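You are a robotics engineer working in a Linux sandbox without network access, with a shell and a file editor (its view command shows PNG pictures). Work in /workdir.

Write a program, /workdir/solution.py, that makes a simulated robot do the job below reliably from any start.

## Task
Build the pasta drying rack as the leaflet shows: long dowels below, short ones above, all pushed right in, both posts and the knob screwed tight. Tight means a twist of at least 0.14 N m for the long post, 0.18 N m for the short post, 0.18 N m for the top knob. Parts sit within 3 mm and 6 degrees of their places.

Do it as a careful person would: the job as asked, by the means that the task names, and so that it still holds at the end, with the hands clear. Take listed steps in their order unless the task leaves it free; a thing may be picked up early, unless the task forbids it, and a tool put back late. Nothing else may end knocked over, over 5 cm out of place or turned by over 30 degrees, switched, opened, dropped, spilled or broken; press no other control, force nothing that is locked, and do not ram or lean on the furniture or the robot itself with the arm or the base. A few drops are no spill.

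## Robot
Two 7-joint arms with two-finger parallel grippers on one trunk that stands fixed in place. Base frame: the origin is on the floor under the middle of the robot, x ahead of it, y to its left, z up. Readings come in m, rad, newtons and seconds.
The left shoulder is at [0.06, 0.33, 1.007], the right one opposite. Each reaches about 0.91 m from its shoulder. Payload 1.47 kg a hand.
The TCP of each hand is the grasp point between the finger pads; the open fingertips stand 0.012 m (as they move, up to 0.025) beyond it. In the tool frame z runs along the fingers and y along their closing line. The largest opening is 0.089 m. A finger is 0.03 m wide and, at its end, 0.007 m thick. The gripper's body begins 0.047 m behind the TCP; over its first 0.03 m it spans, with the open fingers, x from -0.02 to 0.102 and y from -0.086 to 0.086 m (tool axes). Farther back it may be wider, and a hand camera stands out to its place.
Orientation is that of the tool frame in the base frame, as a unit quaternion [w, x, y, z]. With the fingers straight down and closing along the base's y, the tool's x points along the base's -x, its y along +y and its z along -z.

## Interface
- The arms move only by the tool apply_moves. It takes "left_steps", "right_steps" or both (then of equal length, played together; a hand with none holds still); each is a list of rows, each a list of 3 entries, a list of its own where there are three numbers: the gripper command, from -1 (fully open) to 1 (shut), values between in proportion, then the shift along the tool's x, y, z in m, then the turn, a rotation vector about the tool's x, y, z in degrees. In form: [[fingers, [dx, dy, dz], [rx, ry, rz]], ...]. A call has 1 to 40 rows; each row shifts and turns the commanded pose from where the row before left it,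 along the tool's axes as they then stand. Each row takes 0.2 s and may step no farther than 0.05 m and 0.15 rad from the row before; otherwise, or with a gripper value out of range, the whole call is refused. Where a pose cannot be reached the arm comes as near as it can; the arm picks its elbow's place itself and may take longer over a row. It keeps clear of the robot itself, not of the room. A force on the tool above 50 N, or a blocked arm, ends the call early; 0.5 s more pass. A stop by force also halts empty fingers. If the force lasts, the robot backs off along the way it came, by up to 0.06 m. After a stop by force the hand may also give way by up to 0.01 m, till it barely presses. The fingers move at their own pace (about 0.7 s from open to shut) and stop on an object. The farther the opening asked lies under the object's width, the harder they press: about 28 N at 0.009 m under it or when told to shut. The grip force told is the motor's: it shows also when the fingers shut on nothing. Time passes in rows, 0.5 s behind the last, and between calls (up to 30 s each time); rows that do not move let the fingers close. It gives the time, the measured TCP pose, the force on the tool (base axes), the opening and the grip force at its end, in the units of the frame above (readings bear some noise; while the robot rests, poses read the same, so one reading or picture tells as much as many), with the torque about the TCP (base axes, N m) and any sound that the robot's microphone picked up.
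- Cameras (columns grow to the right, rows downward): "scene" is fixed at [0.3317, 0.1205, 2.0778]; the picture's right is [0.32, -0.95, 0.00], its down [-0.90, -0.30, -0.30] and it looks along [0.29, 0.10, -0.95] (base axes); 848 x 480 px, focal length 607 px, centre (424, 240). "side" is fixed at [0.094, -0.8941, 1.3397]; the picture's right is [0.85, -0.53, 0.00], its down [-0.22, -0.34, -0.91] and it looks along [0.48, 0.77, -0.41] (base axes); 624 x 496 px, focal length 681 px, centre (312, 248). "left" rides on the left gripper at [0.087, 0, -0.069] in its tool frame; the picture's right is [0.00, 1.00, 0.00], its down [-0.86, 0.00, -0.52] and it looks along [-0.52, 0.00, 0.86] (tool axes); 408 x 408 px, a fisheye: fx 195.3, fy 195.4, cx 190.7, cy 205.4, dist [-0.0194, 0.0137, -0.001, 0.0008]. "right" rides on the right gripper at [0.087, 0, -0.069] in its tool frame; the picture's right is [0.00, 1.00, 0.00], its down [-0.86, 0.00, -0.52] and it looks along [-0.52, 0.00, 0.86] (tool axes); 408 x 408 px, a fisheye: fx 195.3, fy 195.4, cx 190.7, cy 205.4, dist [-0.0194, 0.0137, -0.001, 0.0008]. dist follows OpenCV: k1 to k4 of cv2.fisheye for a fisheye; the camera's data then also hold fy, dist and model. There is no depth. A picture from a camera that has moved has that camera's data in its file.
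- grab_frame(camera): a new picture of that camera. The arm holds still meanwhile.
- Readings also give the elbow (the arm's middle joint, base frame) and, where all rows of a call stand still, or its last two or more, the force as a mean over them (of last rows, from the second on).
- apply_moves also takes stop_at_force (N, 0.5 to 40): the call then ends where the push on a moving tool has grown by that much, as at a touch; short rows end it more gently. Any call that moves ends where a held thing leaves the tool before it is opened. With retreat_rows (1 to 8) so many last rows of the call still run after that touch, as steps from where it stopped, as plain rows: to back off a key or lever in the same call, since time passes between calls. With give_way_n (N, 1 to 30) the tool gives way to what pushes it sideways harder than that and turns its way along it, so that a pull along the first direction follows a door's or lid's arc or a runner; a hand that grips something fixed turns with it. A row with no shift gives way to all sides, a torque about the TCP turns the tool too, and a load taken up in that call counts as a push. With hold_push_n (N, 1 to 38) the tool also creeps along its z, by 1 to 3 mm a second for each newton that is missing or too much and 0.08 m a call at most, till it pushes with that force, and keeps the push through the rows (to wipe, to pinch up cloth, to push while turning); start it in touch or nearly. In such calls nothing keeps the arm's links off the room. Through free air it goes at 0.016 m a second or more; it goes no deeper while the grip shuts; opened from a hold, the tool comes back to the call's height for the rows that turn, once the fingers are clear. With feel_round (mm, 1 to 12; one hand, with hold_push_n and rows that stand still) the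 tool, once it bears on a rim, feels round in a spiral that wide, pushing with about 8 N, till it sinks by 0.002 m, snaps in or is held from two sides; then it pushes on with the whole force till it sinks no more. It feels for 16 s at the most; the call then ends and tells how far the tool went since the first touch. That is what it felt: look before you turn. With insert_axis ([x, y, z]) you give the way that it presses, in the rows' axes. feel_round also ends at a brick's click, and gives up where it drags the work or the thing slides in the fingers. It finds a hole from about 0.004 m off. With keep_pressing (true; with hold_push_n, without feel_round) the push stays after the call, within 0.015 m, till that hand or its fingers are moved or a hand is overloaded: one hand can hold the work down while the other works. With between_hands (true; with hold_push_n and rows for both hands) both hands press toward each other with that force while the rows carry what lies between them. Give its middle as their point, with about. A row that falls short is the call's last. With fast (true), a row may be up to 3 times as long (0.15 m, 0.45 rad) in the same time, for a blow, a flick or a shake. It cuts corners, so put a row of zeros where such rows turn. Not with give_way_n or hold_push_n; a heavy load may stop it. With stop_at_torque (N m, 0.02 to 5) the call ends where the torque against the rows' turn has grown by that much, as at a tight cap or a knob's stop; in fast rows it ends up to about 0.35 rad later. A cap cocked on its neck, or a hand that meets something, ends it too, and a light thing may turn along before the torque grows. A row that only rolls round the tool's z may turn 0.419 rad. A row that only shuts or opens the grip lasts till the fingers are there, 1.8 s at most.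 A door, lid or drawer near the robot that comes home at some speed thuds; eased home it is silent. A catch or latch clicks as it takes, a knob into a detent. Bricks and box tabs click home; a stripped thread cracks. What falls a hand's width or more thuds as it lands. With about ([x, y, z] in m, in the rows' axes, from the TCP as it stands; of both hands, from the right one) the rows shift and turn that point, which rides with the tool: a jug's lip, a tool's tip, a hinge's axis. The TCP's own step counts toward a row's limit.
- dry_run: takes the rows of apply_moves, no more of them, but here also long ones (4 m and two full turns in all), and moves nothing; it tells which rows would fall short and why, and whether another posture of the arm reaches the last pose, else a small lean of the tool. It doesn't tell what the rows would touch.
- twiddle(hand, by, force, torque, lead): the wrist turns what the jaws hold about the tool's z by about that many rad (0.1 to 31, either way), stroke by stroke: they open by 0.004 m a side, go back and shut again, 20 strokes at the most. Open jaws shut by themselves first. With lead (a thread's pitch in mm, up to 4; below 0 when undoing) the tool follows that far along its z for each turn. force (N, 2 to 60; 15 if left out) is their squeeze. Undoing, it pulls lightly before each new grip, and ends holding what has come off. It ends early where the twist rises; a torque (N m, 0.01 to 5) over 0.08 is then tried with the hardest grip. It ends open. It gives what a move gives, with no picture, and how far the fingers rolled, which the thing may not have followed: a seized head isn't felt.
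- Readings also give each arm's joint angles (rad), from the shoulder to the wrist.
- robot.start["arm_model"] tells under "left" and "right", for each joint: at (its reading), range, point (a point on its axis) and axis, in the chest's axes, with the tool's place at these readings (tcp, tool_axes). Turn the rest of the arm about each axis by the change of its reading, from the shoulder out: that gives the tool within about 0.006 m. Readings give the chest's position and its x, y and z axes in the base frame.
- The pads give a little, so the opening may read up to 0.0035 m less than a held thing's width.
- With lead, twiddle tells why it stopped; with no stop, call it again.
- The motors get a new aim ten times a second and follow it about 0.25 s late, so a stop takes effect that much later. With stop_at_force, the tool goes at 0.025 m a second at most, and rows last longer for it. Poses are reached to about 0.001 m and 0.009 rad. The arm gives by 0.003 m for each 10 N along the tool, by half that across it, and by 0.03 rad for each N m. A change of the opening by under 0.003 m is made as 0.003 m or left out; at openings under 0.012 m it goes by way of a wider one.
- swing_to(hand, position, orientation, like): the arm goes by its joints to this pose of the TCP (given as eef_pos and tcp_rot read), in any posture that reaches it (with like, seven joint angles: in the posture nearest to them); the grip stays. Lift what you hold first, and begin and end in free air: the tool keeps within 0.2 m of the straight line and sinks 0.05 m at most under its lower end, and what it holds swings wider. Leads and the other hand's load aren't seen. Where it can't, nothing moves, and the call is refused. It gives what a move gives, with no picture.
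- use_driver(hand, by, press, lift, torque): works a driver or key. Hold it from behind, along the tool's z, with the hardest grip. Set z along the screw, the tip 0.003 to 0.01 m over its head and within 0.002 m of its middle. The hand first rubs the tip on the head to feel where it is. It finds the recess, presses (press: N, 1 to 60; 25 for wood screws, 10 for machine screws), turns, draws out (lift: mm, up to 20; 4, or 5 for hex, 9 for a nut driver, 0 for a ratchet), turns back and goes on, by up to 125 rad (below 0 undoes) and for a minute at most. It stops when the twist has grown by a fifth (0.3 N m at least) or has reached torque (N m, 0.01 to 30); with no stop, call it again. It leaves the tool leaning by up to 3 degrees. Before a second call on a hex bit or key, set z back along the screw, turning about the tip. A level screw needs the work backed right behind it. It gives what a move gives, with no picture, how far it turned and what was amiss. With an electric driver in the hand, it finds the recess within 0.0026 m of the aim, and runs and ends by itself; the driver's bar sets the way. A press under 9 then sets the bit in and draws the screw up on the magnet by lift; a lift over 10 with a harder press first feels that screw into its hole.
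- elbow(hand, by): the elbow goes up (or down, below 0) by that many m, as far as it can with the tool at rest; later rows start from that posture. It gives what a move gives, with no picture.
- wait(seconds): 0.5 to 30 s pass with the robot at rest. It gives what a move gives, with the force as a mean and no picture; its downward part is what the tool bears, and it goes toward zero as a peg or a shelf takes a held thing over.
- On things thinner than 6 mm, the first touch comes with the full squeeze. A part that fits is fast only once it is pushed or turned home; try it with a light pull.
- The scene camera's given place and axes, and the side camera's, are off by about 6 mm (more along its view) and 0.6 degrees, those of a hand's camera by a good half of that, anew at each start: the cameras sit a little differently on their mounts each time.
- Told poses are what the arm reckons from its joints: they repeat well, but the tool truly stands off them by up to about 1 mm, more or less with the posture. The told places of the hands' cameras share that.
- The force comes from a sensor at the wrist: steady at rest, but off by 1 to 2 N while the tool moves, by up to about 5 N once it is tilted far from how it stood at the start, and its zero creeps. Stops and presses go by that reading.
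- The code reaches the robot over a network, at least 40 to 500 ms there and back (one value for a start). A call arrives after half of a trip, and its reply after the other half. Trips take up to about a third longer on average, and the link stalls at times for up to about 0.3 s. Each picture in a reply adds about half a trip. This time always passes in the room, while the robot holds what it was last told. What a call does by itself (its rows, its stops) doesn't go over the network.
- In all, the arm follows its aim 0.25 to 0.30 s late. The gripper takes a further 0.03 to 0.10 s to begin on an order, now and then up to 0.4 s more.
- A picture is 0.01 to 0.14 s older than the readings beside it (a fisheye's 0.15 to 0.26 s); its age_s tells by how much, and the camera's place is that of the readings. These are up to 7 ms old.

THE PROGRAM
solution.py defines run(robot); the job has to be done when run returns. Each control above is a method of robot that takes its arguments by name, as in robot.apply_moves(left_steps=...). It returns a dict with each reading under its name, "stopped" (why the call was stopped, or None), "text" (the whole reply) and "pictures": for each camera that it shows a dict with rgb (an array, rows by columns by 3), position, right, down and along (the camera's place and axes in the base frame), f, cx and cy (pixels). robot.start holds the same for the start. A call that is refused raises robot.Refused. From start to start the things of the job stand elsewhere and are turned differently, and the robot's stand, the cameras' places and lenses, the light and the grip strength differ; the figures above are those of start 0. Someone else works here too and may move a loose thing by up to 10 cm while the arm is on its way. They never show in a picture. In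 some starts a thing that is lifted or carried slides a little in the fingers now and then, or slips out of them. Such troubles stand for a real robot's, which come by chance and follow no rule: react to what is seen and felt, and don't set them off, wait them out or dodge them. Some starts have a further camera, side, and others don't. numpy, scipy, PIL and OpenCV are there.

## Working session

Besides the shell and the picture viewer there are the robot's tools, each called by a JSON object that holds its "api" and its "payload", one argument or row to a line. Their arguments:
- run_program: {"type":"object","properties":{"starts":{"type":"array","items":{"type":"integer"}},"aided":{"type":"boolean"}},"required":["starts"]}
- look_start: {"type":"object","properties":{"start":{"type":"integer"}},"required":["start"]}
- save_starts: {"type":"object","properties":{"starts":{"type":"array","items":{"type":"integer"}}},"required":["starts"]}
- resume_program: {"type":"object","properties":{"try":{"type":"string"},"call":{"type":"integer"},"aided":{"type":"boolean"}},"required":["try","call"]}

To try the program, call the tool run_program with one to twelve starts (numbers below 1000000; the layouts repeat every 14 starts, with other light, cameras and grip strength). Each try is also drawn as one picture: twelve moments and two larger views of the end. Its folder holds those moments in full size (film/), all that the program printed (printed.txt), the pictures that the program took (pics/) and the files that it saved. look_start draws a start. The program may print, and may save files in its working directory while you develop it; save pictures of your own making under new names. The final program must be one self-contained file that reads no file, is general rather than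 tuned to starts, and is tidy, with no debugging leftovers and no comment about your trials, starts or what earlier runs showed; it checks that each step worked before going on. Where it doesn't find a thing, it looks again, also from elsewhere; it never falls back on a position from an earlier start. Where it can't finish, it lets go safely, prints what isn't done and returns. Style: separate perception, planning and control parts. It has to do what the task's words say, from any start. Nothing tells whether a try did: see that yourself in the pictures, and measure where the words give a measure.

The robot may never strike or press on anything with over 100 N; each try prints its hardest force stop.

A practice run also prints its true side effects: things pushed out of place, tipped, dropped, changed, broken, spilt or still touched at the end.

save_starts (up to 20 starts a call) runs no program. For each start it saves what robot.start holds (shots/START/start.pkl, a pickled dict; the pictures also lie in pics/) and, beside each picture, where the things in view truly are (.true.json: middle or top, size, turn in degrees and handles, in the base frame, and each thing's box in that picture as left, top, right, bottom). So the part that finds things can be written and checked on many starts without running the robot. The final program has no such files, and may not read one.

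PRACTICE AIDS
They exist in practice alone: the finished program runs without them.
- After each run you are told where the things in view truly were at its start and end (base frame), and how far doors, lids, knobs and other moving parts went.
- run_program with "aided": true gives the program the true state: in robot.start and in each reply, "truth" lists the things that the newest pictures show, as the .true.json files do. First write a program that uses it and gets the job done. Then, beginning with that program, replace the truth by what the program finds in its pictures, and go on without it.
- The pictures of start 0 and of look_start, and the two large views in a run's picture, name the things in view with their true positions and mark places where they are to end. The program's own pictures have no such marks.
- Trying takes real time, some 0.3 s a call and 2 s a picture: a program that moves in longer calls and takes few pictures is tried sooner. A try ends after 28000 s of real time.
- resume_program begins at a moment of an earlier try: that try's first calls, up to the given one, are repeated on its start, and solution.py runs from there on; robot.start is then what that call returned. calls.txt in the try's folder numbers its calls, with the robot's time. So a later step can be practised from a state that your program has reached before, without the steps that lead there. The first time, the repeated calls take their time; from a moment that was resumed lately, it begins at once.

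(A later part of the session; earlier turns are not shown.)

```bash
cd /workdir; ls; ls dev dev/src; wc -l dev/src/*; cat dev/src/00_head.py dev/src/10_parts.py
```

```text
dev
pics
runs
shots
solution.py
start0
view
dev:
base.py
e1.py
e10.py
e11.py
e12.py
e13.py
e14.py
e15.py
e16.py
e17.py
e2.py
e3.py
e4.py
e5.py
e6.py
e7.py
e8.py
e9.py
ed.py
hook.py
kin.py
lg.sh
mk.py
mkx.sh
mont.py
mount0.pkl
mount24.pkl
pr.sh
src
t1.py
t10.py
t11.py
t12.py
t13.py
t14.py
t15.py
t16.py
t2.py
t3.py
t4.py
t5.py
t6.py
t7.py
t8.py
t9.py
t_col.py
t_ik.py
t_kin.py
t_reach.py
t_sw.py
tl.py
x_common.py
xb.py

dev/src:
00_head.py
10_parts.py
20_percep.py
30_plan.py
40_control.py
50_job.py
   52 dev/src/00_head.py
  190 dev/src/10_parts.py
  433 dev/src/20_percep.py
  122 dev/src/30_plan.py
  180 dev/src/40_control.py
  556 dev/src/50_job.py
 1533 total
"""Builds the pasta drying rack.

The foot is drawn within reach of both arms. Each tier is then a post screwed onto the stack, a hub slid onto
the post and four dowels pushed into the hub while the other hand holds it. The knob closes the stack.
"""
import copy

import cv2
import numpy as np
from scipy.linalg import block_diag
from scipy.spatial.transform import Rotation

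UP = np.array([0.0, 0.0, 1.0])


class Trouble(Exception):
    """A step did not work."""


def unit(vectors):
    return vectors / (np.linalg.norm(vectors, axis=-1, keepdims=True) + 1e-12)


def turn(axis, degrees):
    return Rotation.from_euler(axis, degrees, degrees=True).as_matrix()


def rotation_vector(matrix):
    return Rotation.from_matrix(matrix).as_rotvec()


def rotation_matrix(vector):
    return cv2.Rodrigues(np.asarray(vector, float))[0]


def bearing(degrees):
    """The level unit vector that points at this angle from the base's x axis."""
    return np.array([np.cos(np.radians(degrees)), np.sin(np.radians(degrees)), 0.0])


def angle_of(vector):
    return float(np.degrees(np.arctan2(vector[1], vector[0])))


def wrap(degrees, period=360.0):
    return (degrees + period / 2) % period - period / 2


def at_height(point, z):
    return np.array([point[0], point[1], z])


# ---------------------------------------------------------------- the parts (m)

class Kind:
    """A turned part. Its profile lists (height, radius) round the convex piece by which it is seen."""

    def __init__(self, name, wood, profile, top, grip, opening,
                 shaded=-1.0, in_tray=0.005, rests=0.0, turns=0, torque=0.0):
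        self.name, self.wood = name, wood
        self.profile = np.array(profile, float)
        self.radius = self.profile[:, 1].max()
        self.length = np.ptp(self.profile[:, 0])
        self.middle = (self.profile[0, 0] + self.profile[-1, 0]) / 2
        self.lies = self.profile[0, 0] < 0
        self.top = top              # its far end, with tenon and stud, from its origin
        self.grip = grip            # where the pads take it, from its origin
        self.opening = opening      # of the fingers that go round it
        self.shaded = shaded        # below this height its outline is lost in its own shadow
        self.in_tray = in_tray      # its origin over the table, as it is laid out
        self.rests = rests          # how far it stands over its seat before it is screwed down
        self.turns = turns          # how many turns that takes
        self.torque = torque        # the twist that makes it tight (N m)


def rod(low, high, radius, bevel):
    return [(low, 0), (low, radius - bevel), (low + bevel, radius),
            (high - bevel, radius), (high, radius - bevel), (high, 0)]


FOOT = Kind('foot', 'dark', [(0, 0), (0, 0.081), (0.004, 0.0852), (0.0113, 0.0852), (0.013, 0.083), (0.022, 0.025),
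                             (0.022, 0)], top=0.034, grip=0.028, opening=0.025, shaded=0.01, in_tray=0.0)
HUB = Kind('hub', 'dark', rod(0, 0.026, 0.029, 0.002), top=0.026, grip=0.013, opening=0.072)
LONG_POST = Kind('long post', 'light', rod(0, 0.105, 0.014, 0.0003), top=0.143, grip=0.0735, opening=0.06,
                 rests=0.004, turns=3, torque=0.14)
SHORT_POST = Kind('short post', 'light', rod(0, 0.062, 0.014, 0.0003), top=0.1, grip=0.035, opening=0.06,
                  rests=0.004, turns=3, torque=0.18)
KNOB = Kind('top knob', 'light', [(0.016, 0), (0.016, 0.014), (0.019, 0.0167), (0.0305, 0.0167), (0.034, 0.012),
                                  (0.036, 0.004), (0.036, 0)], top=0.036, grip=0.024, opening=0.06,
            shaded=0.02, rests=0.007, turns=6, torque=0.18)
LONG_DOWEL = Kind('long dowel', 'light', rod(-0.0775, 0.0775, 0.005, 0.001), top=0.0775, grip=0.0, opening=0.028,
                  in_tray=0.021)
SHORT_DOWEL = Kind('short dowel', 'light', rod(-0.0575, 0.0575, 0.005, 0.001), top=0.0575, grip=0.0, opening=0.028,
                   in_tray=0.021)
KIT = {FOOT: 1, HUB: 2, LONG_POST: 1, SHORT_POST: 1, KNOB: 1, LONG_DOWEL: 4, SHORT_DOWEL: 4}

TABLE_GUESS = 0.74      # the hand cameras measure the true height
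TOUCH_HEIGHT = 0.0502   # of the TCP over the table, when the pitched fingers touch the foot beside its stud
HOLE_RADIUS = 0.0053
HOLE_DEPTH = 0.0185
FIT_LENGTH = 0.012      # the inner stretch of a hole, in which a dowel sits tight
STAGGER = 45.0          # degrees between the dowels of the two tiers
KNOB_DRAG = 2.5         # degrees by which the knob takes the hub along as it gets tight

PAD = np.array([-0.006, 0.0, 0.0145])           # the middle of the shut pads, in the tool frame
FINGERTIP = np.array([0.0, 0.0, 0.0235])        # the middle of their ends


def gripper_boxes(opening):
    """The gripper as boxes in the tool frame, each given by a grid of points: the body, then the fingers."""
    half = opening / 2
    boxes = [((-0.04, 0.034), (-0.055, 0.055), (-0.13, -0.05))]
    for side in (-1, 1):
        boxes += [((-0.015, 0.015), (side * half, side * (half + 0.009)), (-0.02, 0.026 - 1.6 * opening ** 2)),
                  ((-0.017, 0.017), (side * (half + 0.004), side * (half + 0.022)), (-0.047, -0.004)),
                  ((-0.017, 0.017), (side * (half + 0.004), side * (half + 0.045)), (-0.06, -0.03))]
    return [np.stack(np.meshgrid(*(np.linspace(*span, 4) for span in box)), -1).reshape(-1, 3) for box in boxes]


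class Thing:
    """A part at a place, with the direction of its axis."""

    def __init__(self, kind, place, axis=UP):
        self.kind, self.place, self.axis = kind, np.array(place, float), np.array(axis, float)
        self.support = 0.0      # the share of its outline that the last pictures bore out

    def copy(self):
        return Thing(self.kind, self.place, self.axis)

    def into(self, place, axes):
        """The same thing, given in the frame of a pose."""
        return Thing(self.kind, (self.place - place) @ axes, self.axis @ axes)

    def out_of(self, place, axes):
        return Thing(self.kind, place + axes @ self.place, axes @ self.axis)

    @property
    def centre(self):
        return self.place + self.axis * self.kind.middle

    @property
    def lying(self):
        return abs(self.axis[2]) < 0.7

    def distance(self, points):
        """How far points lie from the cylinder that holds the whole part."""
        offset = points - self.place
        along = offset @ self.axis
        across = np.linalg.norm(offset - along[..., None] * self.axis, axis=-1)
        beyond = np.maximum(along - self.kind.top, min(self.kind.profile[0, 0], 0) - along)
        return np.hypot(np.maximum(beyond, 0), np.maximum(across - self.kind.radius, 0))

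    def outline(self, eye, spacing=0.005):
        """Points on the silhouette as seen from the eye, and the outward directions across it."""
        heights, radii = self.kind.profile.T
        rise, spread = np.diff(heights), np.diff(radii)
        length = np.hypot(rise, spread)
        face_up, face_out = -spread / length, rise / length
        height = (eye - self.place) @ self.axis
        toward = eye - self.place - height * self.axis + 1e-6
        distance = np.linalg.norm(toward)
        toward /= distance
        aside = np.cross(self.axis, toward)

        count = int(np.clip(2 * np.pi * self.kind.radius / spacing * 2, 16, 64))
        round_ = (np.arange(count) + 0.5) * 2 * np.pi / count
        facing = (face_up * (height - heights[:-1]) - face_out * radii[:-1])[:, None] \
            + (face_out * distance)[:, None] * np.cos(round_) > 0
        face, step = np.nonzero(facing[:-1] != facing[1:])
        h, r, angle = heights[face + 1], radii[face + 1], round_[step]
        up, out = face_up[face] + face_up[face + 1], face_out[face] + face_out[face + 1]
        on_ring = np.ones(len(h), bool)
        for i in np.nonzero((rise > 0.01) & (np.abs(spread) < 1e-6) & (radii[:-1] < distance))[0]:
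            along = np.linspace(heights[i], heights[i + 1], int(rise[i] / spacing / 1.5) + 3)[1:-1]
            for side in (-1, 1):
                ones = np.ones(len(along))
                h, r = np.r_[h, along], np.r_[r, ones * radii[i]]
                angle = np.r_[angle, ones * side * np.arccos(radii[i] / distance)]
                up, out, on_ring = np.r_[up, 0 * ones], np.r_[out, ones], np.r_[on_ring, ones < 0]

        radial = np.outer(np.cos(angle), toward) + np.outer(np.sin(angle), aside)
        points = self.place + np.outer(h, self.axis) + r[:, None] * radial
        tangents = np.where(on_ring[:, None], np.cross(self.axis, radial), self.axis)
        across = unit(np.cross(tangents, points - eye))
        outward = np.outer(up, self.axis) + out[:, None] * radial
        return points, across * np.sign(np.sum(across * outward, axis=1))[:, None]


class Tier:
    """A hub on the rack, the directions of its dowels, and the side (1 is left) from which they go in."""

    def __init__(self, dowel, side, height):
        self.dowel, self.side, self.height = dowel, side, height
        self.spokes = []
        self.home = HUB.radius - HOLE_DEPTH + dowel.length / 2    # from the axis to the middle of a dowel

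    def turn(self, degrees):
        self.spokes = [angle + degrees for angle in self.spokes]


class Rack:
    """What has been built so far. It stands loose, so its place is measured anew at every step."""

    def __init__(self, foot):
        self.place = foot.place.copy()
        self.stack = [(FOOT, 0.0)]      # each part's kind, and the height of its origin over the table
        self.tiers = []

    def at(self, z):
        return at_height(self.place, z)

    @property
    def parts(self):
        return [Thing(kind, self.place + UP * height) for kind, height in self.stack]

    @property
    def things(self):
        return self.parts + [self.spoke(tier, angle) for tier in self.tiers for angle in tier.spokes]

    @property
    def top(self):
        return max(part.place[2] + part.kind.top for part in self.parts)

    def rest_for(self, kind):
        """The height at which a new part comes to rest, before it is screwed down."""
        last = self.parts[-1]
        return last.place[2] + last.kind.length + kind.rests

    def add(self, kind):
        self.stack.append((kind, self.rest_for(kind) - self.place[2]))

    def screwed_down(self):
        kind, height = self.stack.pop()
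        self.stack.append((kind, height - kind.rests))

    def hub(self, tier):
        return Thing(HUB, self.at(tier.height - HUB.middle))

    def spoke(self, tier, angle):
        return Thing(tier.dowel, self.at(tier.height) + bearing(angle) * tier.home, bearing(angle))
```

```bash
cd /workdir; cat dev/src/20_percep.py
```

```text
# ---------------------------------------------------------------- perception

def ramp(values, low, high):
    return np.clip((values - low) / (high - low), 0, 1).astype(np.float32)


class View:
    """A picture, its camera, and maps of where it shows light and dark wood."""

    def __init__(self, picture, mount, grippers=()):
        """The mount is the camera's shift and turn off its told pose, in its own axes."""
        self.mount = mount
        self.told_place = np.array(picture['position'], float)
        self.told_axes = Rotation.from_matrix(
            np.array([picture['right'], picture['down'], picture['along']], float).T).as_matrix()
        self.focal = np.array([picture['f'], picture.get('fy', picture['f'])], float)
        self.centre = np.array([picture['cx'], picture['cy']], float)
        self.fisheye = np.array(picture['dist'], float) if picture.get('model') == 'fisheye' else None
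        self.rgb = cv2.GaussianBlur(np.asarray(picture['rgb'], np.float32), (0, 0), 0.6)
        self.classify()
        self.free = np.full(self.rgb.shape[:2], 2, np.float32)    # how far each pixel's line of sight is free
        if self.fisheye is not None:
            rows, columns = np.indices(self.free.shape)
            self.free[np.hypot(columns - self.centre[0], rows - self.centre[1]) > 1.02 * self.focal[0]] = 0
        for place, axes, opening in grippers:
            for box in gripper_boxes(opening):
                self.hide(place + box @ axes.T)

    def classify(self):
        red, green, blue = np.log(self.rgb + 6).transpose(2, 0, 1)
        self.green = (green - red > 0.04) & (green - blue > 0.04) & (green > np.log(50))
        cast = np.median((red - blue)[self.green]) if self.green.mean() > 0.03 else 0.0
        warmth = red - blue - cast
        wood = ramp(warmth, 0.15, 0.33) * ramp(red - green - cast / 2, 0.0, 0.1)
        yellowness = (green - blue - cast / 2) / np.maximum(warmth, 0.15)
        light = ramp(cv2.GaussianBlur(yellowness, (0, 0), 0.7), 0.46, 0.58)
        self.wood = {'light': wood * light, 'dark': wood * (1 - light)}

    def hide(self, points, only_behind=True):
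        """Blanks what lies behind a convex body with these points, or all that lies in line with it."""
        points = points[unit(points - self.place) @ self.axes[:, 2] > 0.25]
        if len(points) > 3:
            hull = cv2.convexHull(np.round(self.project(points)).astype(np.int32))
            covered = cv2.dilate(cv2.fillConvexPoly(np.zeros_like(self.free), hull, 1), np.ones((5, 5))) > 0
            distance = np.linalg.norm(points.mean(axis=0) - self.place) if only_behind else 0
            self.free = np.where(covered, np.minimum(self.free, distance), self.free).astype(np.float32)

    def without(self, things):
        """The same view, with these things blanked."""
        view = copy.copy(self)
        for thing in things:
            view.hide(thing.outline(self.place)[0], only_behind=False)
        return view

    def clear(self, pixels, points):
        """Whether points that show at these pixels are in clear view."""
        return self.sample(self.free, pixels) > np.linalg.norm(points - self.place, axis=-1)

    def shows(self, thing):
        """The share of a thing's outline that is in clear view."""
        points = thing.outline(self.place)[0]
        return self.clear(self.project(points), points).mean()

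    @property
    def place(self):
        return self.told_place + self.told_axes @ self.mount[:3]

    @property
    def axes(self):
        return self.told_axes @ rotation_matrix(self.mount[3:])

    def bend(self, angle):
        return angle * (1 + sum(k * angle ** (2 * i + 2) for i, k in enumerate(self.fisheye)))

    def project(self, points):
        local = (points - self.place) @ self.axes
        flat, depth = local[..., :2], local[..., 2:]
        if self.fisheye is None:
            return self.centre + self.focal * flat / depth
        off = np.linalg.norm(flat, axis=-1, keepdims=True) + 1e-12
        return self.centre + self.focal * flat / off * self.bend(np.arctan2(off, depth))

    def rays(self, pixels):
        flat = (np.asarray(pixels, float) - self.centre) / self.focal
        off = np.linalg.norm(flat, axis=-1, keepdims=True) + 1e-12
        if self.fisheye is None:
            angle = np.arctan(off)
        else:
            angle = off
            for _ in range(5):
                angle = angle + off - self.bend(angle)
        return np.concatenate([flat / off * np.sin(angle), np.cos(angle)], -1) @ self.axes.T

    def on_level(self, pixels, z):
        rays = self.rays(pixels)
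        return self.place + rays * (z - self.place[2]) / np.minimum(rays[..., 2:], -0.05)

    @staticmethod
    def sample(image, pixels):
        grid = np.asarray(pixels, np.float32)
        flat = grid.reshape(-1, grid.shape[-2], 2)
        values = cv2.remap(image, flat, None, cv2.INTER_LINEAR, borderMode=cv2.BORDER_CONSTANT)
        return values.reshape(grid.shape[:-1] + image.shape[2:])

    def edges(self, thing, reach):
        """Follows a thing's outline. Gives its points that are in clear view, the outward directions,
        how far out (as an angle) the wood's edge lies from each, and whether there is one."""
        points, across = thing.outline(self.place, min(0.005, 0.014 * np.linalg.norm(thing.centre - self.place)))
        pixels = self.project(points)
        outward = self.project(points + 1e-4 * across) - pixels
        per_pixel = 1e-4 / np.linalg.norm(outward, axis=1) / np.linalg.norm(points - self.place, axis=1)
        steps = np.arange(-reach - 3, reach + 3.1, 0.5)
        lines = pixels[:, None] + steps[:, None] * unit(outward)[:, None]
        clear = self.clear(lines, points[:, None])
        colour, wood = self.sample(self.rgb, lines), self.sample(self.wood[thing.kind.wood], lines)
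        change = np.linalg.norm(colour[:, 8:-4] - colour[:, 4:-8], axis=2)
        leaves = np.maximum(wood[:, 1:-11], wood[:, 3:-9]) - np.minimum(wood[:, 9:-3], wood[:, 11:-1])
        score = np.sqrt(change) * leaves * clear[:, 3:-9] * clear[:, 9:-3]
        peak = (change[:, 1:-1] >= change[:, :-2]) & (change[:, 1:-1] > change[:, 2:])
        best = np.argmax(score[:, 1:-1] * peak, axis=1) + 1
        row = np.arange(len(points))
        before, here, after = (change[row, best + i] for i in (-1, 0, 1))
        offset = steps[6 + best] + 0.25 * np.clip((before - after) / np.minimum(before - 2 * here + after, -1e-3), -2, 2)
        found = peak[row, best - 1] & (leaves[row, best] > 0.3) & (score[row, best] > 1.2)
        seen = clear[:, len(steps) // 2 - 3:len(steps) // 2 + 4].all(axis=1)
        seen &= (points - thing.place) @ thing.axis > thing.kind.shaded
        return points[seen], across[seen], (offset * per_pixel)[seen], found[seen]

    def search(self, kind, level, allowed, lying):
        """Things of a kind with their centres on a level that suit the wood in the picture, the best first.
        allowed tells for an array of places which of them count."""
        wood, block = self.wood[kind.wood], 16 if self.fisheye is None else 24
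        soft = cv2.GaussianBlur(wood, (0, 0), 0.7)
        filled = cv2.dilate(wood, np.ones((1, 1) if kind.wood == 'light' else (15, 15), np.uint8))
        pixels = np.argwhere((filled > 0.6) | (self.free < 1))[:, ::-1]
        pixels = pixels[(pixels.sum(axis=1) % 2 == 0)]
        pixels = pixels[allowed(self.on_level(pixels, level))]
        cells = pixels[:, 0] // block * 1000 + pixels[:, 1] // block
        hits = []
        for cell in np.unique(cells):
            group = pixels[cells == cell]
            middle = group.mean(axis=0)
            centre = self.on_level(middle, level)
            for axis in [bearing(a) for a in range(0, 180, 4)] if lying else [UP]:
                points, across = Thing(kind, centre - axis * kind.middle, axis).outline(self.place, 0.008)
                inner, outer = (group[:, None] + self.project(points + across * gap) - middle for gap in (-0.004, 0.004))
                clear = self.clear(inner, points) & self.clear(outer, points)
                contrast = clear * (self.sample(soft, inner) - self.sample(soft, outer))
                scores = contrast.sum(axis=1) / np.maximum(clear.sum(axis=1), 0.6 * len(points))
                hits.append((scores.max(), group[np.argmax(scores)], axis))
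        things = []
        for score, pixel, axis in sorted(hits, key=lambda hit: -hit[0]):
            thing = Thing(kind, self.on_level(pixel, level) - axis * kind.middle, axis)
            if score > 0.3 and len(things) < 10 and all(separation(thing, other) > kind.radius + 0.005 for other in things):
                things.append(thing)
        return things

    def contrast(self, thing, shifts):
        """For each shift of a thing: how much more wood lies just inside its outline than just outside,
        summed over the points in clear view, and the number of these points."""
        points, across = thing.outline(self.place, 0.008)
        inner, outer = (self.project(points + across * gap + shifts[:, None]) for gap in (-0.002, 0.002))
        clear = self.clear(inner, points) & self.clear(outer, points)
        wood = self.wood[thing.kind.wood]
        return np.array([(clear * (self.sample(wood, inner) - self.sample(wood, outer))).sum(axis=1), clear.sum(axis=1)])

    def stud(self, guess):
        """The bright end of a stud within a few millimetres of the guess, or None."""
        steps = np.linspace(-0.004, 0.004, 21)
        places = guess + np.stack(np.meshgrid(steps, steps, [-0.0015]), -1).reshape(-1, 1, 3)
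        rim = np.array([bearing(angle_of(self.place - guess) + angle) for angle in range(60, 301, 20)])
        inner, outer = (self.sample(self.rgb[..., 2], self.project(places + rim * r)) for r in (0.0028, 0.0056))
        contrast = np.sqrt(np.maximum(inner - outer, 0) / (inner + 6)).mean(axis=1) ** 2
        return places[contrast > 0.85 * contrast.max(), 0].mean(axis=0) if contrast.max() > 0.35 else None

    def hole(self, hub):
        """The direction of the hub's hole that faces the camera, or None if there is no dark spot."""
        angles = angle_of(self.place - hub.place) + np.arange(-52, 52.1, 0.5)
        ring = np.exp(2j * np.pi * np.arange(16) / 16)
        spots = np.r_[ring * 0.002, ring * (HOLE_RADIUS - 0.001), ring * (HOLE_RADIUS + 0.0015)]
        round_ = np.radians(angles)[:, None] + np.arcsin(spots.real / HUB.radius)
        brightness = np.log(self.rgb.mean(axis=2) + 6)
        darkness = []
        for rise in np.linspace(-0.003, 0.003, 7):
            wall = [np.cos(round_) * HUB.radius, np.sin(round_) * HUB.radius, spots.imag + rise + 0 * round_]
            pixels = self.project(hub.centre + np.stack(wall, -1))
            values = self.sample(brightness, pixels)
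            around = np.minimum(values[:, 32:], np.median(values[:, 32:], axis=1, keepdims=True))
            in_view = self.clear(pixels, hub.centre)[:, :16].mean(axis=1) > 0.6
            darkness.append((around.mean(axis=1) - values[:, :32].mean(axis=1)) * in_view)
        darkness = np.max(darkness, axis=0)
        return float(angles[darkness > 0.9 * darkness.max()].mean()) if darkness.max() > 0.2 else None

    def spokes(self, centre, length, angles):
        """By how many degrees the dowels round a centre are turned against the angles, or None if they don't show."""
        turns = np.arange(-35, 35.1, 0.5)
        out = np.array([[bearing(angle + each) for angle in angles] for each in turns])[:, :, None]
        middles = centre + out * np.linspace(0.04, length, 24)[:, None]
        aside = unit(np.cross(out, middles - self.place))
        contrast = sum(weight * self.sample(self.wood['light'], self.project(middles + gap * aside))
                       for gap, weight in ((-0.003, 0.5), (0.003, 0.5), (-0.0075, -0.5), (0.0075, -0.5)))
        clear = self.clear(self.project(middles), middles)
        score = (contrast * clear).sum(axis=(1, 2)) / np.maximum(clear.sum(axis=(1, 2)), 10 * len(angles))
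        best = (score > 0.8 * score.max()) & (np.abs(turns - turns[np.argmax(score)]) < 5)
        return float(turns[best].mean()) if score.max() > 0.35 else None


def separation(thing, other):
    """How far a thing's centre lies from the nearest point on the other's axis."""
    offset = thing.centre - other.centre
    along = np.clip(offset @ other.axis, -other.kind.length / 2, other.kind.length / 2)
    return np.linalg.norm(offset - along * other.axis)


def doubt(shifts, turns=(0, 0, 0), heading=0.0):
    """How far a thing may be off: along the heading, across it and upward (m), and about these (rad)."""
    frame = turn('z', heading)
    return block_diag(frame * shifts, frame * turns)


def on_its_level(thing):
    return doubt((0.02, 0.02, 0.0005), (0, 0, 0.1 * thing.lying))


def fit(things, views, doubts, reach=6, mount=None, rise=0.0):
    """Moves the things till their outlines lie on the edges in the views.

    Each outline may also swell by a fraction of a pixel. If the mount of the views is given, it is corrected
    too. All things may be off in height together by about rise; how far they have risen is returned.
    """
    shared = 7 * len(things)
    spread = block_diag(*[block_diag(each, 0.4) for each in doubts],
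                        np.diag([0.004] * 3 + [0.006] * 3) * (mount is not None), rise)
    moved = np.zeros(shared + 7)
    for reach in (reach, reach, max(reach // 2, 3), 3, 2, 2):
        rows, gaps, owners, seen = [], [], [], np.zeros(len(things))
        for view in views:
            eye, axes, focal = view.place, view.axes, view.focal[0]
            for i, thing in enumerate(things):
                points, across, offsets, found = view.edges(thing, reach)
                seen[i] += len(points)
                points, across = points[found], across[found]
                distance = np.linalg.norm(points - eye, axis=1, keepdims=True)
                row = np.zeros((len(points), shared + 7))
                row[:, 7 * i:7 * i + 3] = across / distance
                row[:, 7 * i + 3:7 * i + 6] = np.cross(points - thing.centre, across) / distance
                row[:, 7 * i + 6] = 1 / focal
                row[:, shared:shared + 3] = -across @ axes / distance
                row[:, shared + 3:shared + 6] = np.cross(across, (points - eye) / distance) @ axes
                row[:, -1:] = across[:, 2:] / distance
                rows.append(row * focal)
                gaps.append(offsets[found] * focal - (spread @ moved)[7 * i + 6])
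                owners.append(np.full(len(points), i))
        rows, gaps, owners = np.concatenate(rows) @ spread, np.concatenate(gaps), np.concatenate(owners)
        step = np.zeros_like(moved)
        for width in (reach / 2, reach / 3, 0.8, 0.6):
            weights = 1 / (1 + ((gaps - rows @ step) / width) ** 2) ** 2
            step = np.linalg.solve(rows.T @ (rows * weights[:, None]) + np.eye(len(step)),
                                   rows.T @ (weights * gaps) - moved)
        close = np.abs(gaps - rows @ step) < 1.0
        moved += step
        step = spread @ step
        for i, thing in enumerate(things):
            centre = thing.centre + step[7 * i:7 * i + 3] + UP * step[-1]
            thing.axis = rotation_matrix(step[7 * i + 3:7 * i + 6]) @ thing.axis
            thing.place = centre - thing.axis * thing.kind.middle
            thing.support = close[owners == i].sum() / max(seen[i], 10 * len(views))
        if mount is not None:
            mount += step[shared:-1]
    return (spread @ moved)[-1]


def bottomed(way, force, margin):
    """Whether a push ended on something hard: over its last stretch, the force rose by a margin above all before."""
    way, force = np.array(way), np.array(force)
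    return force[-1] > max(force[way < way[-1] - 0.0015].max(initial=0) + margin, 22)


def went_home(way, force):
    """Whether a push took a dowel through the whole tight stretch of its hole, and onto the bottom."""
    return way[-1] - way[np.argmax(np.array(force) > 5)] > FIT_LENGTH - 0.0015 and bottomed(way, force, 4)


class Eyes:
    """Finds and measures parts in pictures. It moves nothing."""

    def __init__(self, body):
        self.body = body
        self.mounts = {camera: np.zeros(6) for camera in ('scene', 'left', 'right')}
        self.table = TABLE_GUESS
        self.table_edge = None
        self.sweeps = {}

    def look(self, camera):
        picture = self.body.picture(camera)
        hands = self.body.hands.values() if camera in self.body.hands else []
        return View(picture, self.mounts[camera], [(*hand.pose, hand.width) for hand in hands])

    def find_table(self, view):
        green = cv2.morphologyEx(view.green.astype(np.uint8), cv2.MORPH_OPEN, np.ones((3, 3), np.uint8))
        count, labels, sizes, _ = cv2.connectedComponentsWithStats(green)
        if count < 2:
            raise Trouble('the table is not in view')
        pixels = np.argwhere(labels == 1 + np.argmax(sizes[1:, cv2.CC_STAT_AREA]))[:, ::-1]
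        corners = view.on_level(pixels, self.table)[:, :2].astype(np.float32)
        self.table_edge = cv2.approxPolyDP(cv2.convexHull(corners, clockwise=False), 0.004, True)[:, 0]

    def within_reach(self, places):
        """Which of the places lie on the table and near enough to a shoulder."""
        flat = places[..., :2]
        good = np.any([np.linalg.norm(flat - hand.chain.shoulder[:2], axis=-1) < 0.9
                       for hand in self.body.hands.values()], axis=0)
        for corner, following in zip(self.table_edge, np.roll(self.table_edge, -1, axis=0)):
            along = unit(following - corner)
            good &= (flat - corner) @ [-along[1], along[0]] > 0.015
        return good

    def as_laid_out(self, view, kind):
        """What may be parts of a kind, as they are laid out in their trays."""
        level = self.table + kind.in_tray + kind.middle
        return view.search(kind, level, self.within_reach, kind.lies)

    def locate(self, view, guess, radius, least=0.5):
        """The part of the guessed kind that is nearest to the guess, or None."""
        def near(places):
            return (np.linalg.norm(places - guess.centre, axis=-1) < radius) & self.within_reach(places)

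        found = view.search(guess.kind, guess.centre[2], near, guess.lying)[:5]
        for thing in found:
            if thing.axis @ guess.axis < 0:
                thing.place, thing.axis = thing.centre + thing.axis * thing.kind.middle, -thing.axis
            fit([thing], [view], [on_its_level(thing)])
        best = max([thing.support for thing in found], default=0)
        found = [thing for thing in found if thing.support > max(least, best - 0.2)]
        return min(found, key=lambda thing: np.linalg.norm(thing.centre - guess.centre), default=None)

    def track(self, view, guess, radius=0.13):
        """Like locate, for a part that most likely is still where it was."""
        thing = guess.copy()
        fit([thing], [view], [on_its_level(thing)])
        return thing if thing.support > 0.7 else self.locate(view, guess, radius)

    def calibrate(self, camera, views, guesses):
        """Measures how a hand camera sits and how high the table is, from several views of standing parts."""
        parts = []
        for guess in guesses:
            best = max(views, key=lambda view: view.shows(guess) - 4 * np.linalg.norm(view.place - guess.centre))
            part = self.locate(best, guess, 0.12 if guess.kind is FOOT else 0.045)
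            if part is not None:
                parts.append(part)
        rise = 0.0
        for reach in (9, 4):
            if len(parts) < 2:
                raise Trouble(f'the {camera} camera sees too few parts')
            rise += fit(parts, views, [doubt((0.02, 0.02, 0.0002))] * len(parts), reach, self.mounts[camera], 0.03)
            parts = [part for part in parts if part.support > 0.55]
        self.sweeps[camera] = (views, parts)
        return parts, self.table + rise

    def set_table(self, height):
        """Takes a height of the table that was felt, and measures the hand cameras' mounts again with it."""
        self.table = height
        for camera, (views, parts) in self.sweeps.items():
            for part in parts:
                part.place[2] = height + part.kind.in_tray
            fit(parts, views, [doubt((0.02, 0.02, 0.0003))] * len(parts), 4, self.mounts[camera])
        self.sweeps = {}

    def work_spot(self, view, foot):
        """The place for the rack: near the robot, midway between the things to both sides of the foot."""
        x = np.linspace(WORK_X - 0.04, WORK_X + 0.08, 13)
        y = foot.place[1] + np.arange(-0.25, 0.25, 0.005)
        places = np.stack([*np.meshgrid(x, y), np.full((len(y), len(x)), self.table)], -1)
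        free = (view.sample(view.green.astype(np.float32), view.project(places)) > 0.5) | (foot.distance(places) < 0.012)
        room = [np.abs(y[free.mean(axis=1) < 0.6] - each).min(initial=0.13) for each in y]
        return np.array([WORK_X, y[np.argmax(np.minimum(room, 0.13) - 0.2 * np.abs(y - foot.place[1]))], self.table])

    def rack_place(self, view, rack, by_stud=False):
        """Measures where the rack stands: by its uppermost part, or by its foot where that doesn't show."""
        view = view.without(hand.load for hand in self.body.hands.values() if hand.held)
        rack = copy.copy(rack)

        def measure(index, spread):
            things = rack.things
            part = things.pop(index)
            in_line = [thing for thing in things
                       if thing.kind.wood == part.kind.wood or thing.centre[2] > part.centre[2] - 0.001]
            fit([part], [view.without(in_line)], [doubt((spread, spread, 0.0003))])
            if part.support > 0.6:
                rack.place = at_height(part.place, rack.place[2])
            return part.support > 0.6

        uppermost = len(rack.stack) - 1
        if not measure(uppermost, 0.003):
            if not measure(0, 0.01):
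                foot = self.locate(view, rack.parts[0], 0.13, least=0.35)
                rack.place = rack.place if foot is None else foot.place
                if not measure(0, 0.003):
                    raise Trouble('the rack is not where it was')
            measure(uppermost, 0.001)
        stud = view.stud(rack.at(rack.top)) if by_stud else None
        return rack.place if stud is None else at_height(stud, rack.place[2])

    @staticmethod
    def measure_load(views, hand):
        """Measures how the part in the hand sits, from above and from the side. Between the pads it can slide,
        and tilt about their closing line; either is believed only if it explains the pictures clearly better."""
        closing, known = hand.pose[1][:, 1], hand.load
        heading, pad = angle_of(np.cross(UP, closing)), hand.place + hand.pose[1] @ PAD
        along, across = np.meshgrid(np.arange(-0.036, 0.037, 0.003), np.arange(-0.012, 0.013, 0.003))

        def slid(tilt):
            swivel = rotation_matrix(closing * np.radians(tilt))
            guess = Thing(known.kind, pad + swivel @ (known.place - pad), swivel @ known.axis)
            shifts = along.reshape(-1, 1) * guess.axis + across.reshape(-1, 1) * np.cross(closing, guess.axis)
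            contrast, count = sum(view.contrast(guess, shifts) for view in views)
            scores = contrast / np.maximum(count, 0.7 * count.max() + 1)
            guess.place += shifts[np.argmax(scores)]
            return scores.max(), guess

        straight = slid(0)[1]
        tilted = [guess for _, guess in sorted(map(slid, range(-24, 25, 3)), key=lambda each: -each[0])[:3]]
        for guess in tilted:
            fit([guess], views[1:], [doubt((0.004, 0.001, 0.004), (0, 0.05, 0), heading)])
        for guess in [straight] + tilted:
            fit([guess], views, [doubt((0.004, 0.0005, 0.004), (0, 0.003, 0.005 * known.lying), heading)])
        fit([known], views, [doubt((0.002, 0.0005, 0.0007), (0, 0.003, 0.005 * known.lying), heading)])
        if straight.support > known.support + 0.15 * (np.linalg.norm(straight.place - known.place) < 0.003):
            known = straight
        tilted = max(tilted, key=lambda each: each.support)
        return tilted if tilted.support > max(known.support, straight.support) + 0.12 else known
```

```bash
cd /workdir; cat dev/src/30_plan.py dev/src/40_control.py
```

```text
# ---------------------------------------------------------------- planning

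WORK_X = 0.595      # the rack is built this far ahead, where a hand can also point straight down at it
PITCH = 45.0
WRIST_RANGE = 155   # degrees to either side, for screwing


def tool_axes(heading, pitch=PITCH):
    """Tool axes with the fingers tipped by pitch from straight down toward the heading, camera uppermost."""
    return turn('z', heading) @ turn('y', -pitch) @ np.diag([1.0, -1.0, -1.0])


def pose_at(point, heading, pitch=PITCH):
    """The pose that has the middle of the pads at a point."""
    axes = tool_axes(heading, pitch)
    return point - axes @ PAD, axes


def pitch_for(held):
    """The pitch at which a held dowel lies level, or any other held part stands upright."""
    x, _, z = held.axis
    return np.degrees(np.arctan2(z, x) if held.kind.lies else np.arctan2(x, -z))


def clearance(place, axes, opening, obstacles):
    """How near the gripper comes to the obstacles on its way straight down to a pose."""
    camera = np.array([[x, y, -0.07] for x in (0.06, 0.1) for y in (-0.03, 0.03)])
    points = place + np.concatenate(gripper_boxes(opening) + [camera]) @ axes.T
    points = points + np.arange(0, 0.2, 0.02)[:, None, None] * UP
    return min([obstacle.distance(points).min() for obstacle in obstacles], default=1.0)


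def grasp_heading(chain, part, obstacles, bias=0.0):
    """The heading from which an arm takes a loose part best, or None if it cannot."""
    outward = angle_of(part.place - chain.shoulder)
    if part.lying:
        headings = [outward + wrap(angle_of(part.axis) - outward, 180)]
    else:
        headings = outward + np.arange(-45.0, 46.0, 15.0)
    point = part.place + part.axis * part.kind.grip

    def merit(heading):
        room = clearance(*pose_at(point, heading), part.kind.opening, obstacles)
        return min(room, 0.03) - 1e-4 * abs(heading - outward - bias)

    for heading in sorted(headings, key=merit, reverse=True):
        if all(chain.posture(*pose_at(point + UP * rise, heading)) is not None for rise in (0, 0.14)):
            return heading
    return None


def survey_poses(hub, side):
    """Poses over a hub in its tray, from which a hand camera sees the parts from many sides."""
    over = np.array([WORK_X - 0.02, hub.place[1] - side * 0.05, hub.place[2] + 0.22])
    poses = [(over, tool_axes(heading, 0)) for heading in (-100, 100, 0)]
    for offset, heading in (((0.06, 0.07 * side, 0), -55 * side), ((0.04, -0.07 * side, 0), 15 * side),
                            ((0.14, 0, 0.02), -15 * side)):
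        poses.append((over + offset, tool_axes(heading)))
    return poses


class Chain:
    """Kinematics of one arm, and routes for it in joint space."""
    REST = np.array([0.0, 0.3, 0.0, 1.6, 0.0, 0.6, 0.0])
    STIFF = np.array([0.6, 0.5, 0.8, 0.1, 0.7, 0.2, 0.15])
    LONGEST_LEG = 1.1

    def __init__(self, start, side):
        model = start['arm_model'][side]
        axes, chest = np.array(start['chest axes']).T, np.array(start['chest position'])
        self.zero, self.limits = np.array(model['at']), np.array(model['range'])
        self.points = np.array(model['point']) @ axes.T + chest
        self.axes = np.array(model['axis']) @ axes.T
        self.axes /= np.linalg.norm(self.axes, axis=1)[:, None]
        self.tcp = axes @ np.array(model['tcp']) + chest
        self.tool = Rotation.from_matrix(axes @ np.array(model['tool_axes']).T).as_matrix()
        self.shoulder = self.points[1]

    def forward(self, joints):
        """The TCP, the tool axes, and a point and a direction of every joint."""
        frame, shift, points, axes = np.eye(3), np.zeros(3), [], []
        for point, axis, angle in zip(self.points, self.axes, joints - self.zero):
            points.append(frame @ point + shift)
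            axes.append(frame @ axis)
            step = rotation_matrix(axis * angle)
            shift = shift + frame @ (point - step @ point)
            frame = frame @ step
        return frame @ self.tcp + shift, frame @ self.tool, np.array(points), np.array(axes)

    def solve(self, place, axes, seed, rest=None):
        """Joints for a pose, leaning toward rest, and the distance by which they miss it."""
        joints = np.array(seed, float)
        rest = joints.copy() if rest is None else rest
        for left in range(70, 0, -1):
            tcp, tool, points, joint_axes = self.forward(joints)
            error = np.r_[place - tcp, 0.3 * rotation_vector(axes @ tool.T)]
            jacobian = np.vstack([np.cross(joint_axes, tcp - points).T, 0.3 * joint_axes.T])
            step = jacobian.T @ np.linalg.solve(jacobian @ jacobian.T + 1e-4 * np.eye(6), error)
            if left > 12:
                swivel = np.linalg.svd(jacobian)[2][-1]
                step += 0.4 * swivel * (swivel @ (self.STIFF * (rest - joints)))
            step *= min(1.0, 0.3 / (np.abs(step).max() + 1e-9))
            joints = np.clip(joints + step, self.limits[:, 0] + 0.03, self.limits[:, 1] - 0.03)
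        return joints, float(np.linalg.norm(error))

    def posture(self, place, axes):
        """The usual posture for a pose, or None if the pose is out of reach."""
        joints, miss = self.solve(place, axes, self.REST, self.REST)
        return joints if miss < 0.001 else None

    def route(self, first, last, splits=4):
        """Postures from first to last, in legs that are short and keep near the straight line."""
        begin, end = self.forward(first)[0], self.forward(last)[0]
        middle = (first + last) / 2
        place, axes = self.forward(middle)[:2]
        straight = np.linalg.norm(place - (begin + end) / 2) < 0.04 and place[2] > min(begin[2], end[2]) - 0.015
        if splits == 0 or (straight and np.abs(last - first).max() < self.LONGEST_LEG):
            return [last]
        middle = self.solve((begin + end) / 2, axes, middle)[0]
        return self.route(first, middle, splits - 1) + self.route(middle, last, splits - 1)


# ---------------------------------------------------------------- control

class Body:
    """The robot with its newest readings."""

    def __init__(self, robot):
        self.robot = robot
        self.readings = robot.start
        self.hands = {side: Hand(self, side) for side in ('left', 'right')}

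    def call(self, control, **arguments):
        """Tells why the call ended early, if it did."""
        reply = getattr(self.robot, control)(**arguments)
        if 'left_eef_pos' in reply:
            self.readings = reply
        return reply['stopped'] or ('out of reach' if 'out of reach' in reply['text'] else None)

    def picture(self, camera):
        """Pictures lag behind the readings, so the arms come to rest first."""
        self.call('wait', seconds=0.5)
        return self.robot.grab_frame(camera=camera)['pictures'][camera]

    def step_both(self, aims):
        """Takes both hands to their aims together, given as {hand: (place, axes)}."""
        count = max(len(hand.line_to(*aim)) for hand, aim in aims.items())
        rows = {hand.side + '_steps': hand.rows_between([hand.aim] + hand.line_to(*aim, count=count))
                for hand, aim in aims.items()}
        stopped = self.call('apply_moves', **rows)
        for hand, aim in aims.items():
            hand.aim = hand.pose if stopped else aim


class Hand:
    """One arm with its gripper. It keeps track of the commanded pose, from which all rows start."""
    WIDEST = 0.089

    def __init__(self, body, side):
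        self.body, self.side = body, side
        self.sign = 1 if side == 'left' else -1
        self.chain = Chain(body.robot.start, side)
        self.aim = self.pose
        self.anchor = None  # the pose in which the fingers last shut
        self.held = None    # the loose part between the pads, in the tool frame
        self.fingers = 1.0 if self.reading('finger_force') > 5 else self.command_for(self.width)

    def reading(self, name):
        return np.array(self.body.readings[f'{self.side}_{name}'], float)

    @property
    def pose(self):
        w, x, y, z = self.reading('tcp_rot')
        return self.reading('eef_pos'), Rotation.from_quat([x, y, z, w]).as_matrix()

    @property
    def place(self):
        return self.reading('eef_pos')

    @property
    def width(self):
        return float(self.reading('grip_width'))

    @property
    def joints(self):
        return self.reading('joint angles')

    @property
    def wrist(self):
        """The last joint's angle in degrees, counted in the sense in which a screw goes in."""
        return np.degrees(self.joints[6]) * np.sign(self.chain.axes[6] @ self.chain.tool[:, 2])

    @property
    def force(self):
        return self.reading('contact_force')

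    @property
    def torque(self):
        return self.reading('ft_torque')

    @property
    def load(self):
        return self.held.out_of(*self.pose)

    def grips(self, width):
        return -0.004 < self.width - width < 0.002

    def command_for(self, opening):
        return float(np.clip(1 - 2 * opening / self.WIDEST, -1, 1))

    def rows_between(self, poses):
        rows = []
        for (place, axes), (next_place, next_axes) in zip(poses, poses[1:]):
            rows.append([self.fingers, (axes.T @ (next_place - place)).tolist(),
                         np.degrees(rotation_vector(axes.T @ next_axes)).tolist()])
        return rows

    def line_to(self, place, axes, step=0.04, count=None):
        begin, begin_axes = self.aim
        vector = rotation_vector(begin_axes.T @ axes)
        count = count or int(max(np.linalg.norm(place - begin) / step, np.linalg.norm(vector) / 0.13)) + 1
        return [(begin + (place - begin) * t, begin_axes @ rotation_matrix(vector * t))
                for t in np.linspace(0, 1, count + 1)[1:]]

    def follow(self, poses, **options):
        """Goes through the poses, one row each. Tells why it was stopped, if it was."""
        for first in range(0, len(poses), 40):
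            part = poses[first:first + 40]
            rows = self.rows_between([self.aim] + part)
            stopped = self.body.call('apply_moves', **{self.side + '_steps': rows}, **options)
            self.aim = self.pose if stopped else part[-1]
            if stopped:
                return stopped
        return None

    def move(self, place, axes=None, step=0.04, **options):
        axes = self.aim[1] if axes is None else axes
        return self.follow(self.line_to(np.asarray(place, float), axes, step), **options)

    def shift(self, offset, **options):
        return self.move(self.aim[0] + offset, **options)

    def roll(self, degrees, sink=0.0, **options):
        """Turns about the tool's z, and sinks along it early in the turn."""
        (place, axes), count = self.aim, int(abs(degrees) / 20) + 1
        return self.follow([(place + axes[:, 2] * sink * min(1, 3 * i / count), axes @ turn('z', degrees * i / count))
                            for i in range(1, count + 1)], **options)

    def corrected(self, place, axes, gain=1.0):
        """The aim that makes up for the way in which the arm stands off the pose."""
        now, now_axes = self.pose
        lag = rotation_matrix(0.7 * gain * rotation_vector(axes @ now_axes.T))
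        return self.aim[0] + gain * (place - now), lag @ self.aim[1]

    def settle(self, place, axes, point=PAD):
        """Goes to a pose in free air, so that a point that rides with the tool is as exact as the arm can have it."""
        self.move(place, axes)
        for _ in range(2):
            if np.linalg.norm(self.place - place + (self.pose[1] - axes) @ point) > 0.0005:
                self.move(*self.corrected(place, axes, 0.8))
        if np.linalg.norm(self.place - place) > 0.003:
            raise Trouble(f'the {self.side} arm does not get to {np.round(place, 3)}')

    def rest(self, rows=1):
        self.follow([self.aim] * rows)

    def open(self, opening):
        self.fingers = self.command_for(opening)
        self.rest()

    def close(self):
        self.fingers = 1.0
        self.rest()
        self.anchor = self.pose

    def swing(self, joints, splits=2):
        """One leg of a route. If the robot refuses it, it goes in halves, and at last in a straight line."""
        aim = self.chain.forward(joints)[:2]
        x, y, z, w = Rotation.from_matrix(aim[1]).as_quat()
        try:
            stopped = self.body.call('swing_to', hand=self.side, position=aim[0].tolist(),
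                                     orientation=[w, x, y, z], like=joints.tolist())
        except self.body.robot.Refused:
            if splits == 0:
                return self.move(*aim)
            return self.swing((self.joints + joints) / 2, splits - 1) or self.swing(joints, splits - 1)
        self.aim = self.pose if stopped else aim
        return stopped

    def travel(self, place, axes, opening=None):
        """Goes by the joints to the usual posture for a pose."""
        posture = self.chain.posture(place, axes)
        if posture is None:
            raise Trouble(f'{np.round(place, 3)} is out of reach of the {self.side} arm')
        for joints in self.chain.route(self.joints, posture):
            stopped = self.swing(joints)
            if stopped and 'left the tool' not in stopped:
                raise Trouble(f'the {self.side} arm was stopped on its way: {stopped}')
        if opening is not None and abs(opening - self.width) > 0.003:
            self.open(opening)
```

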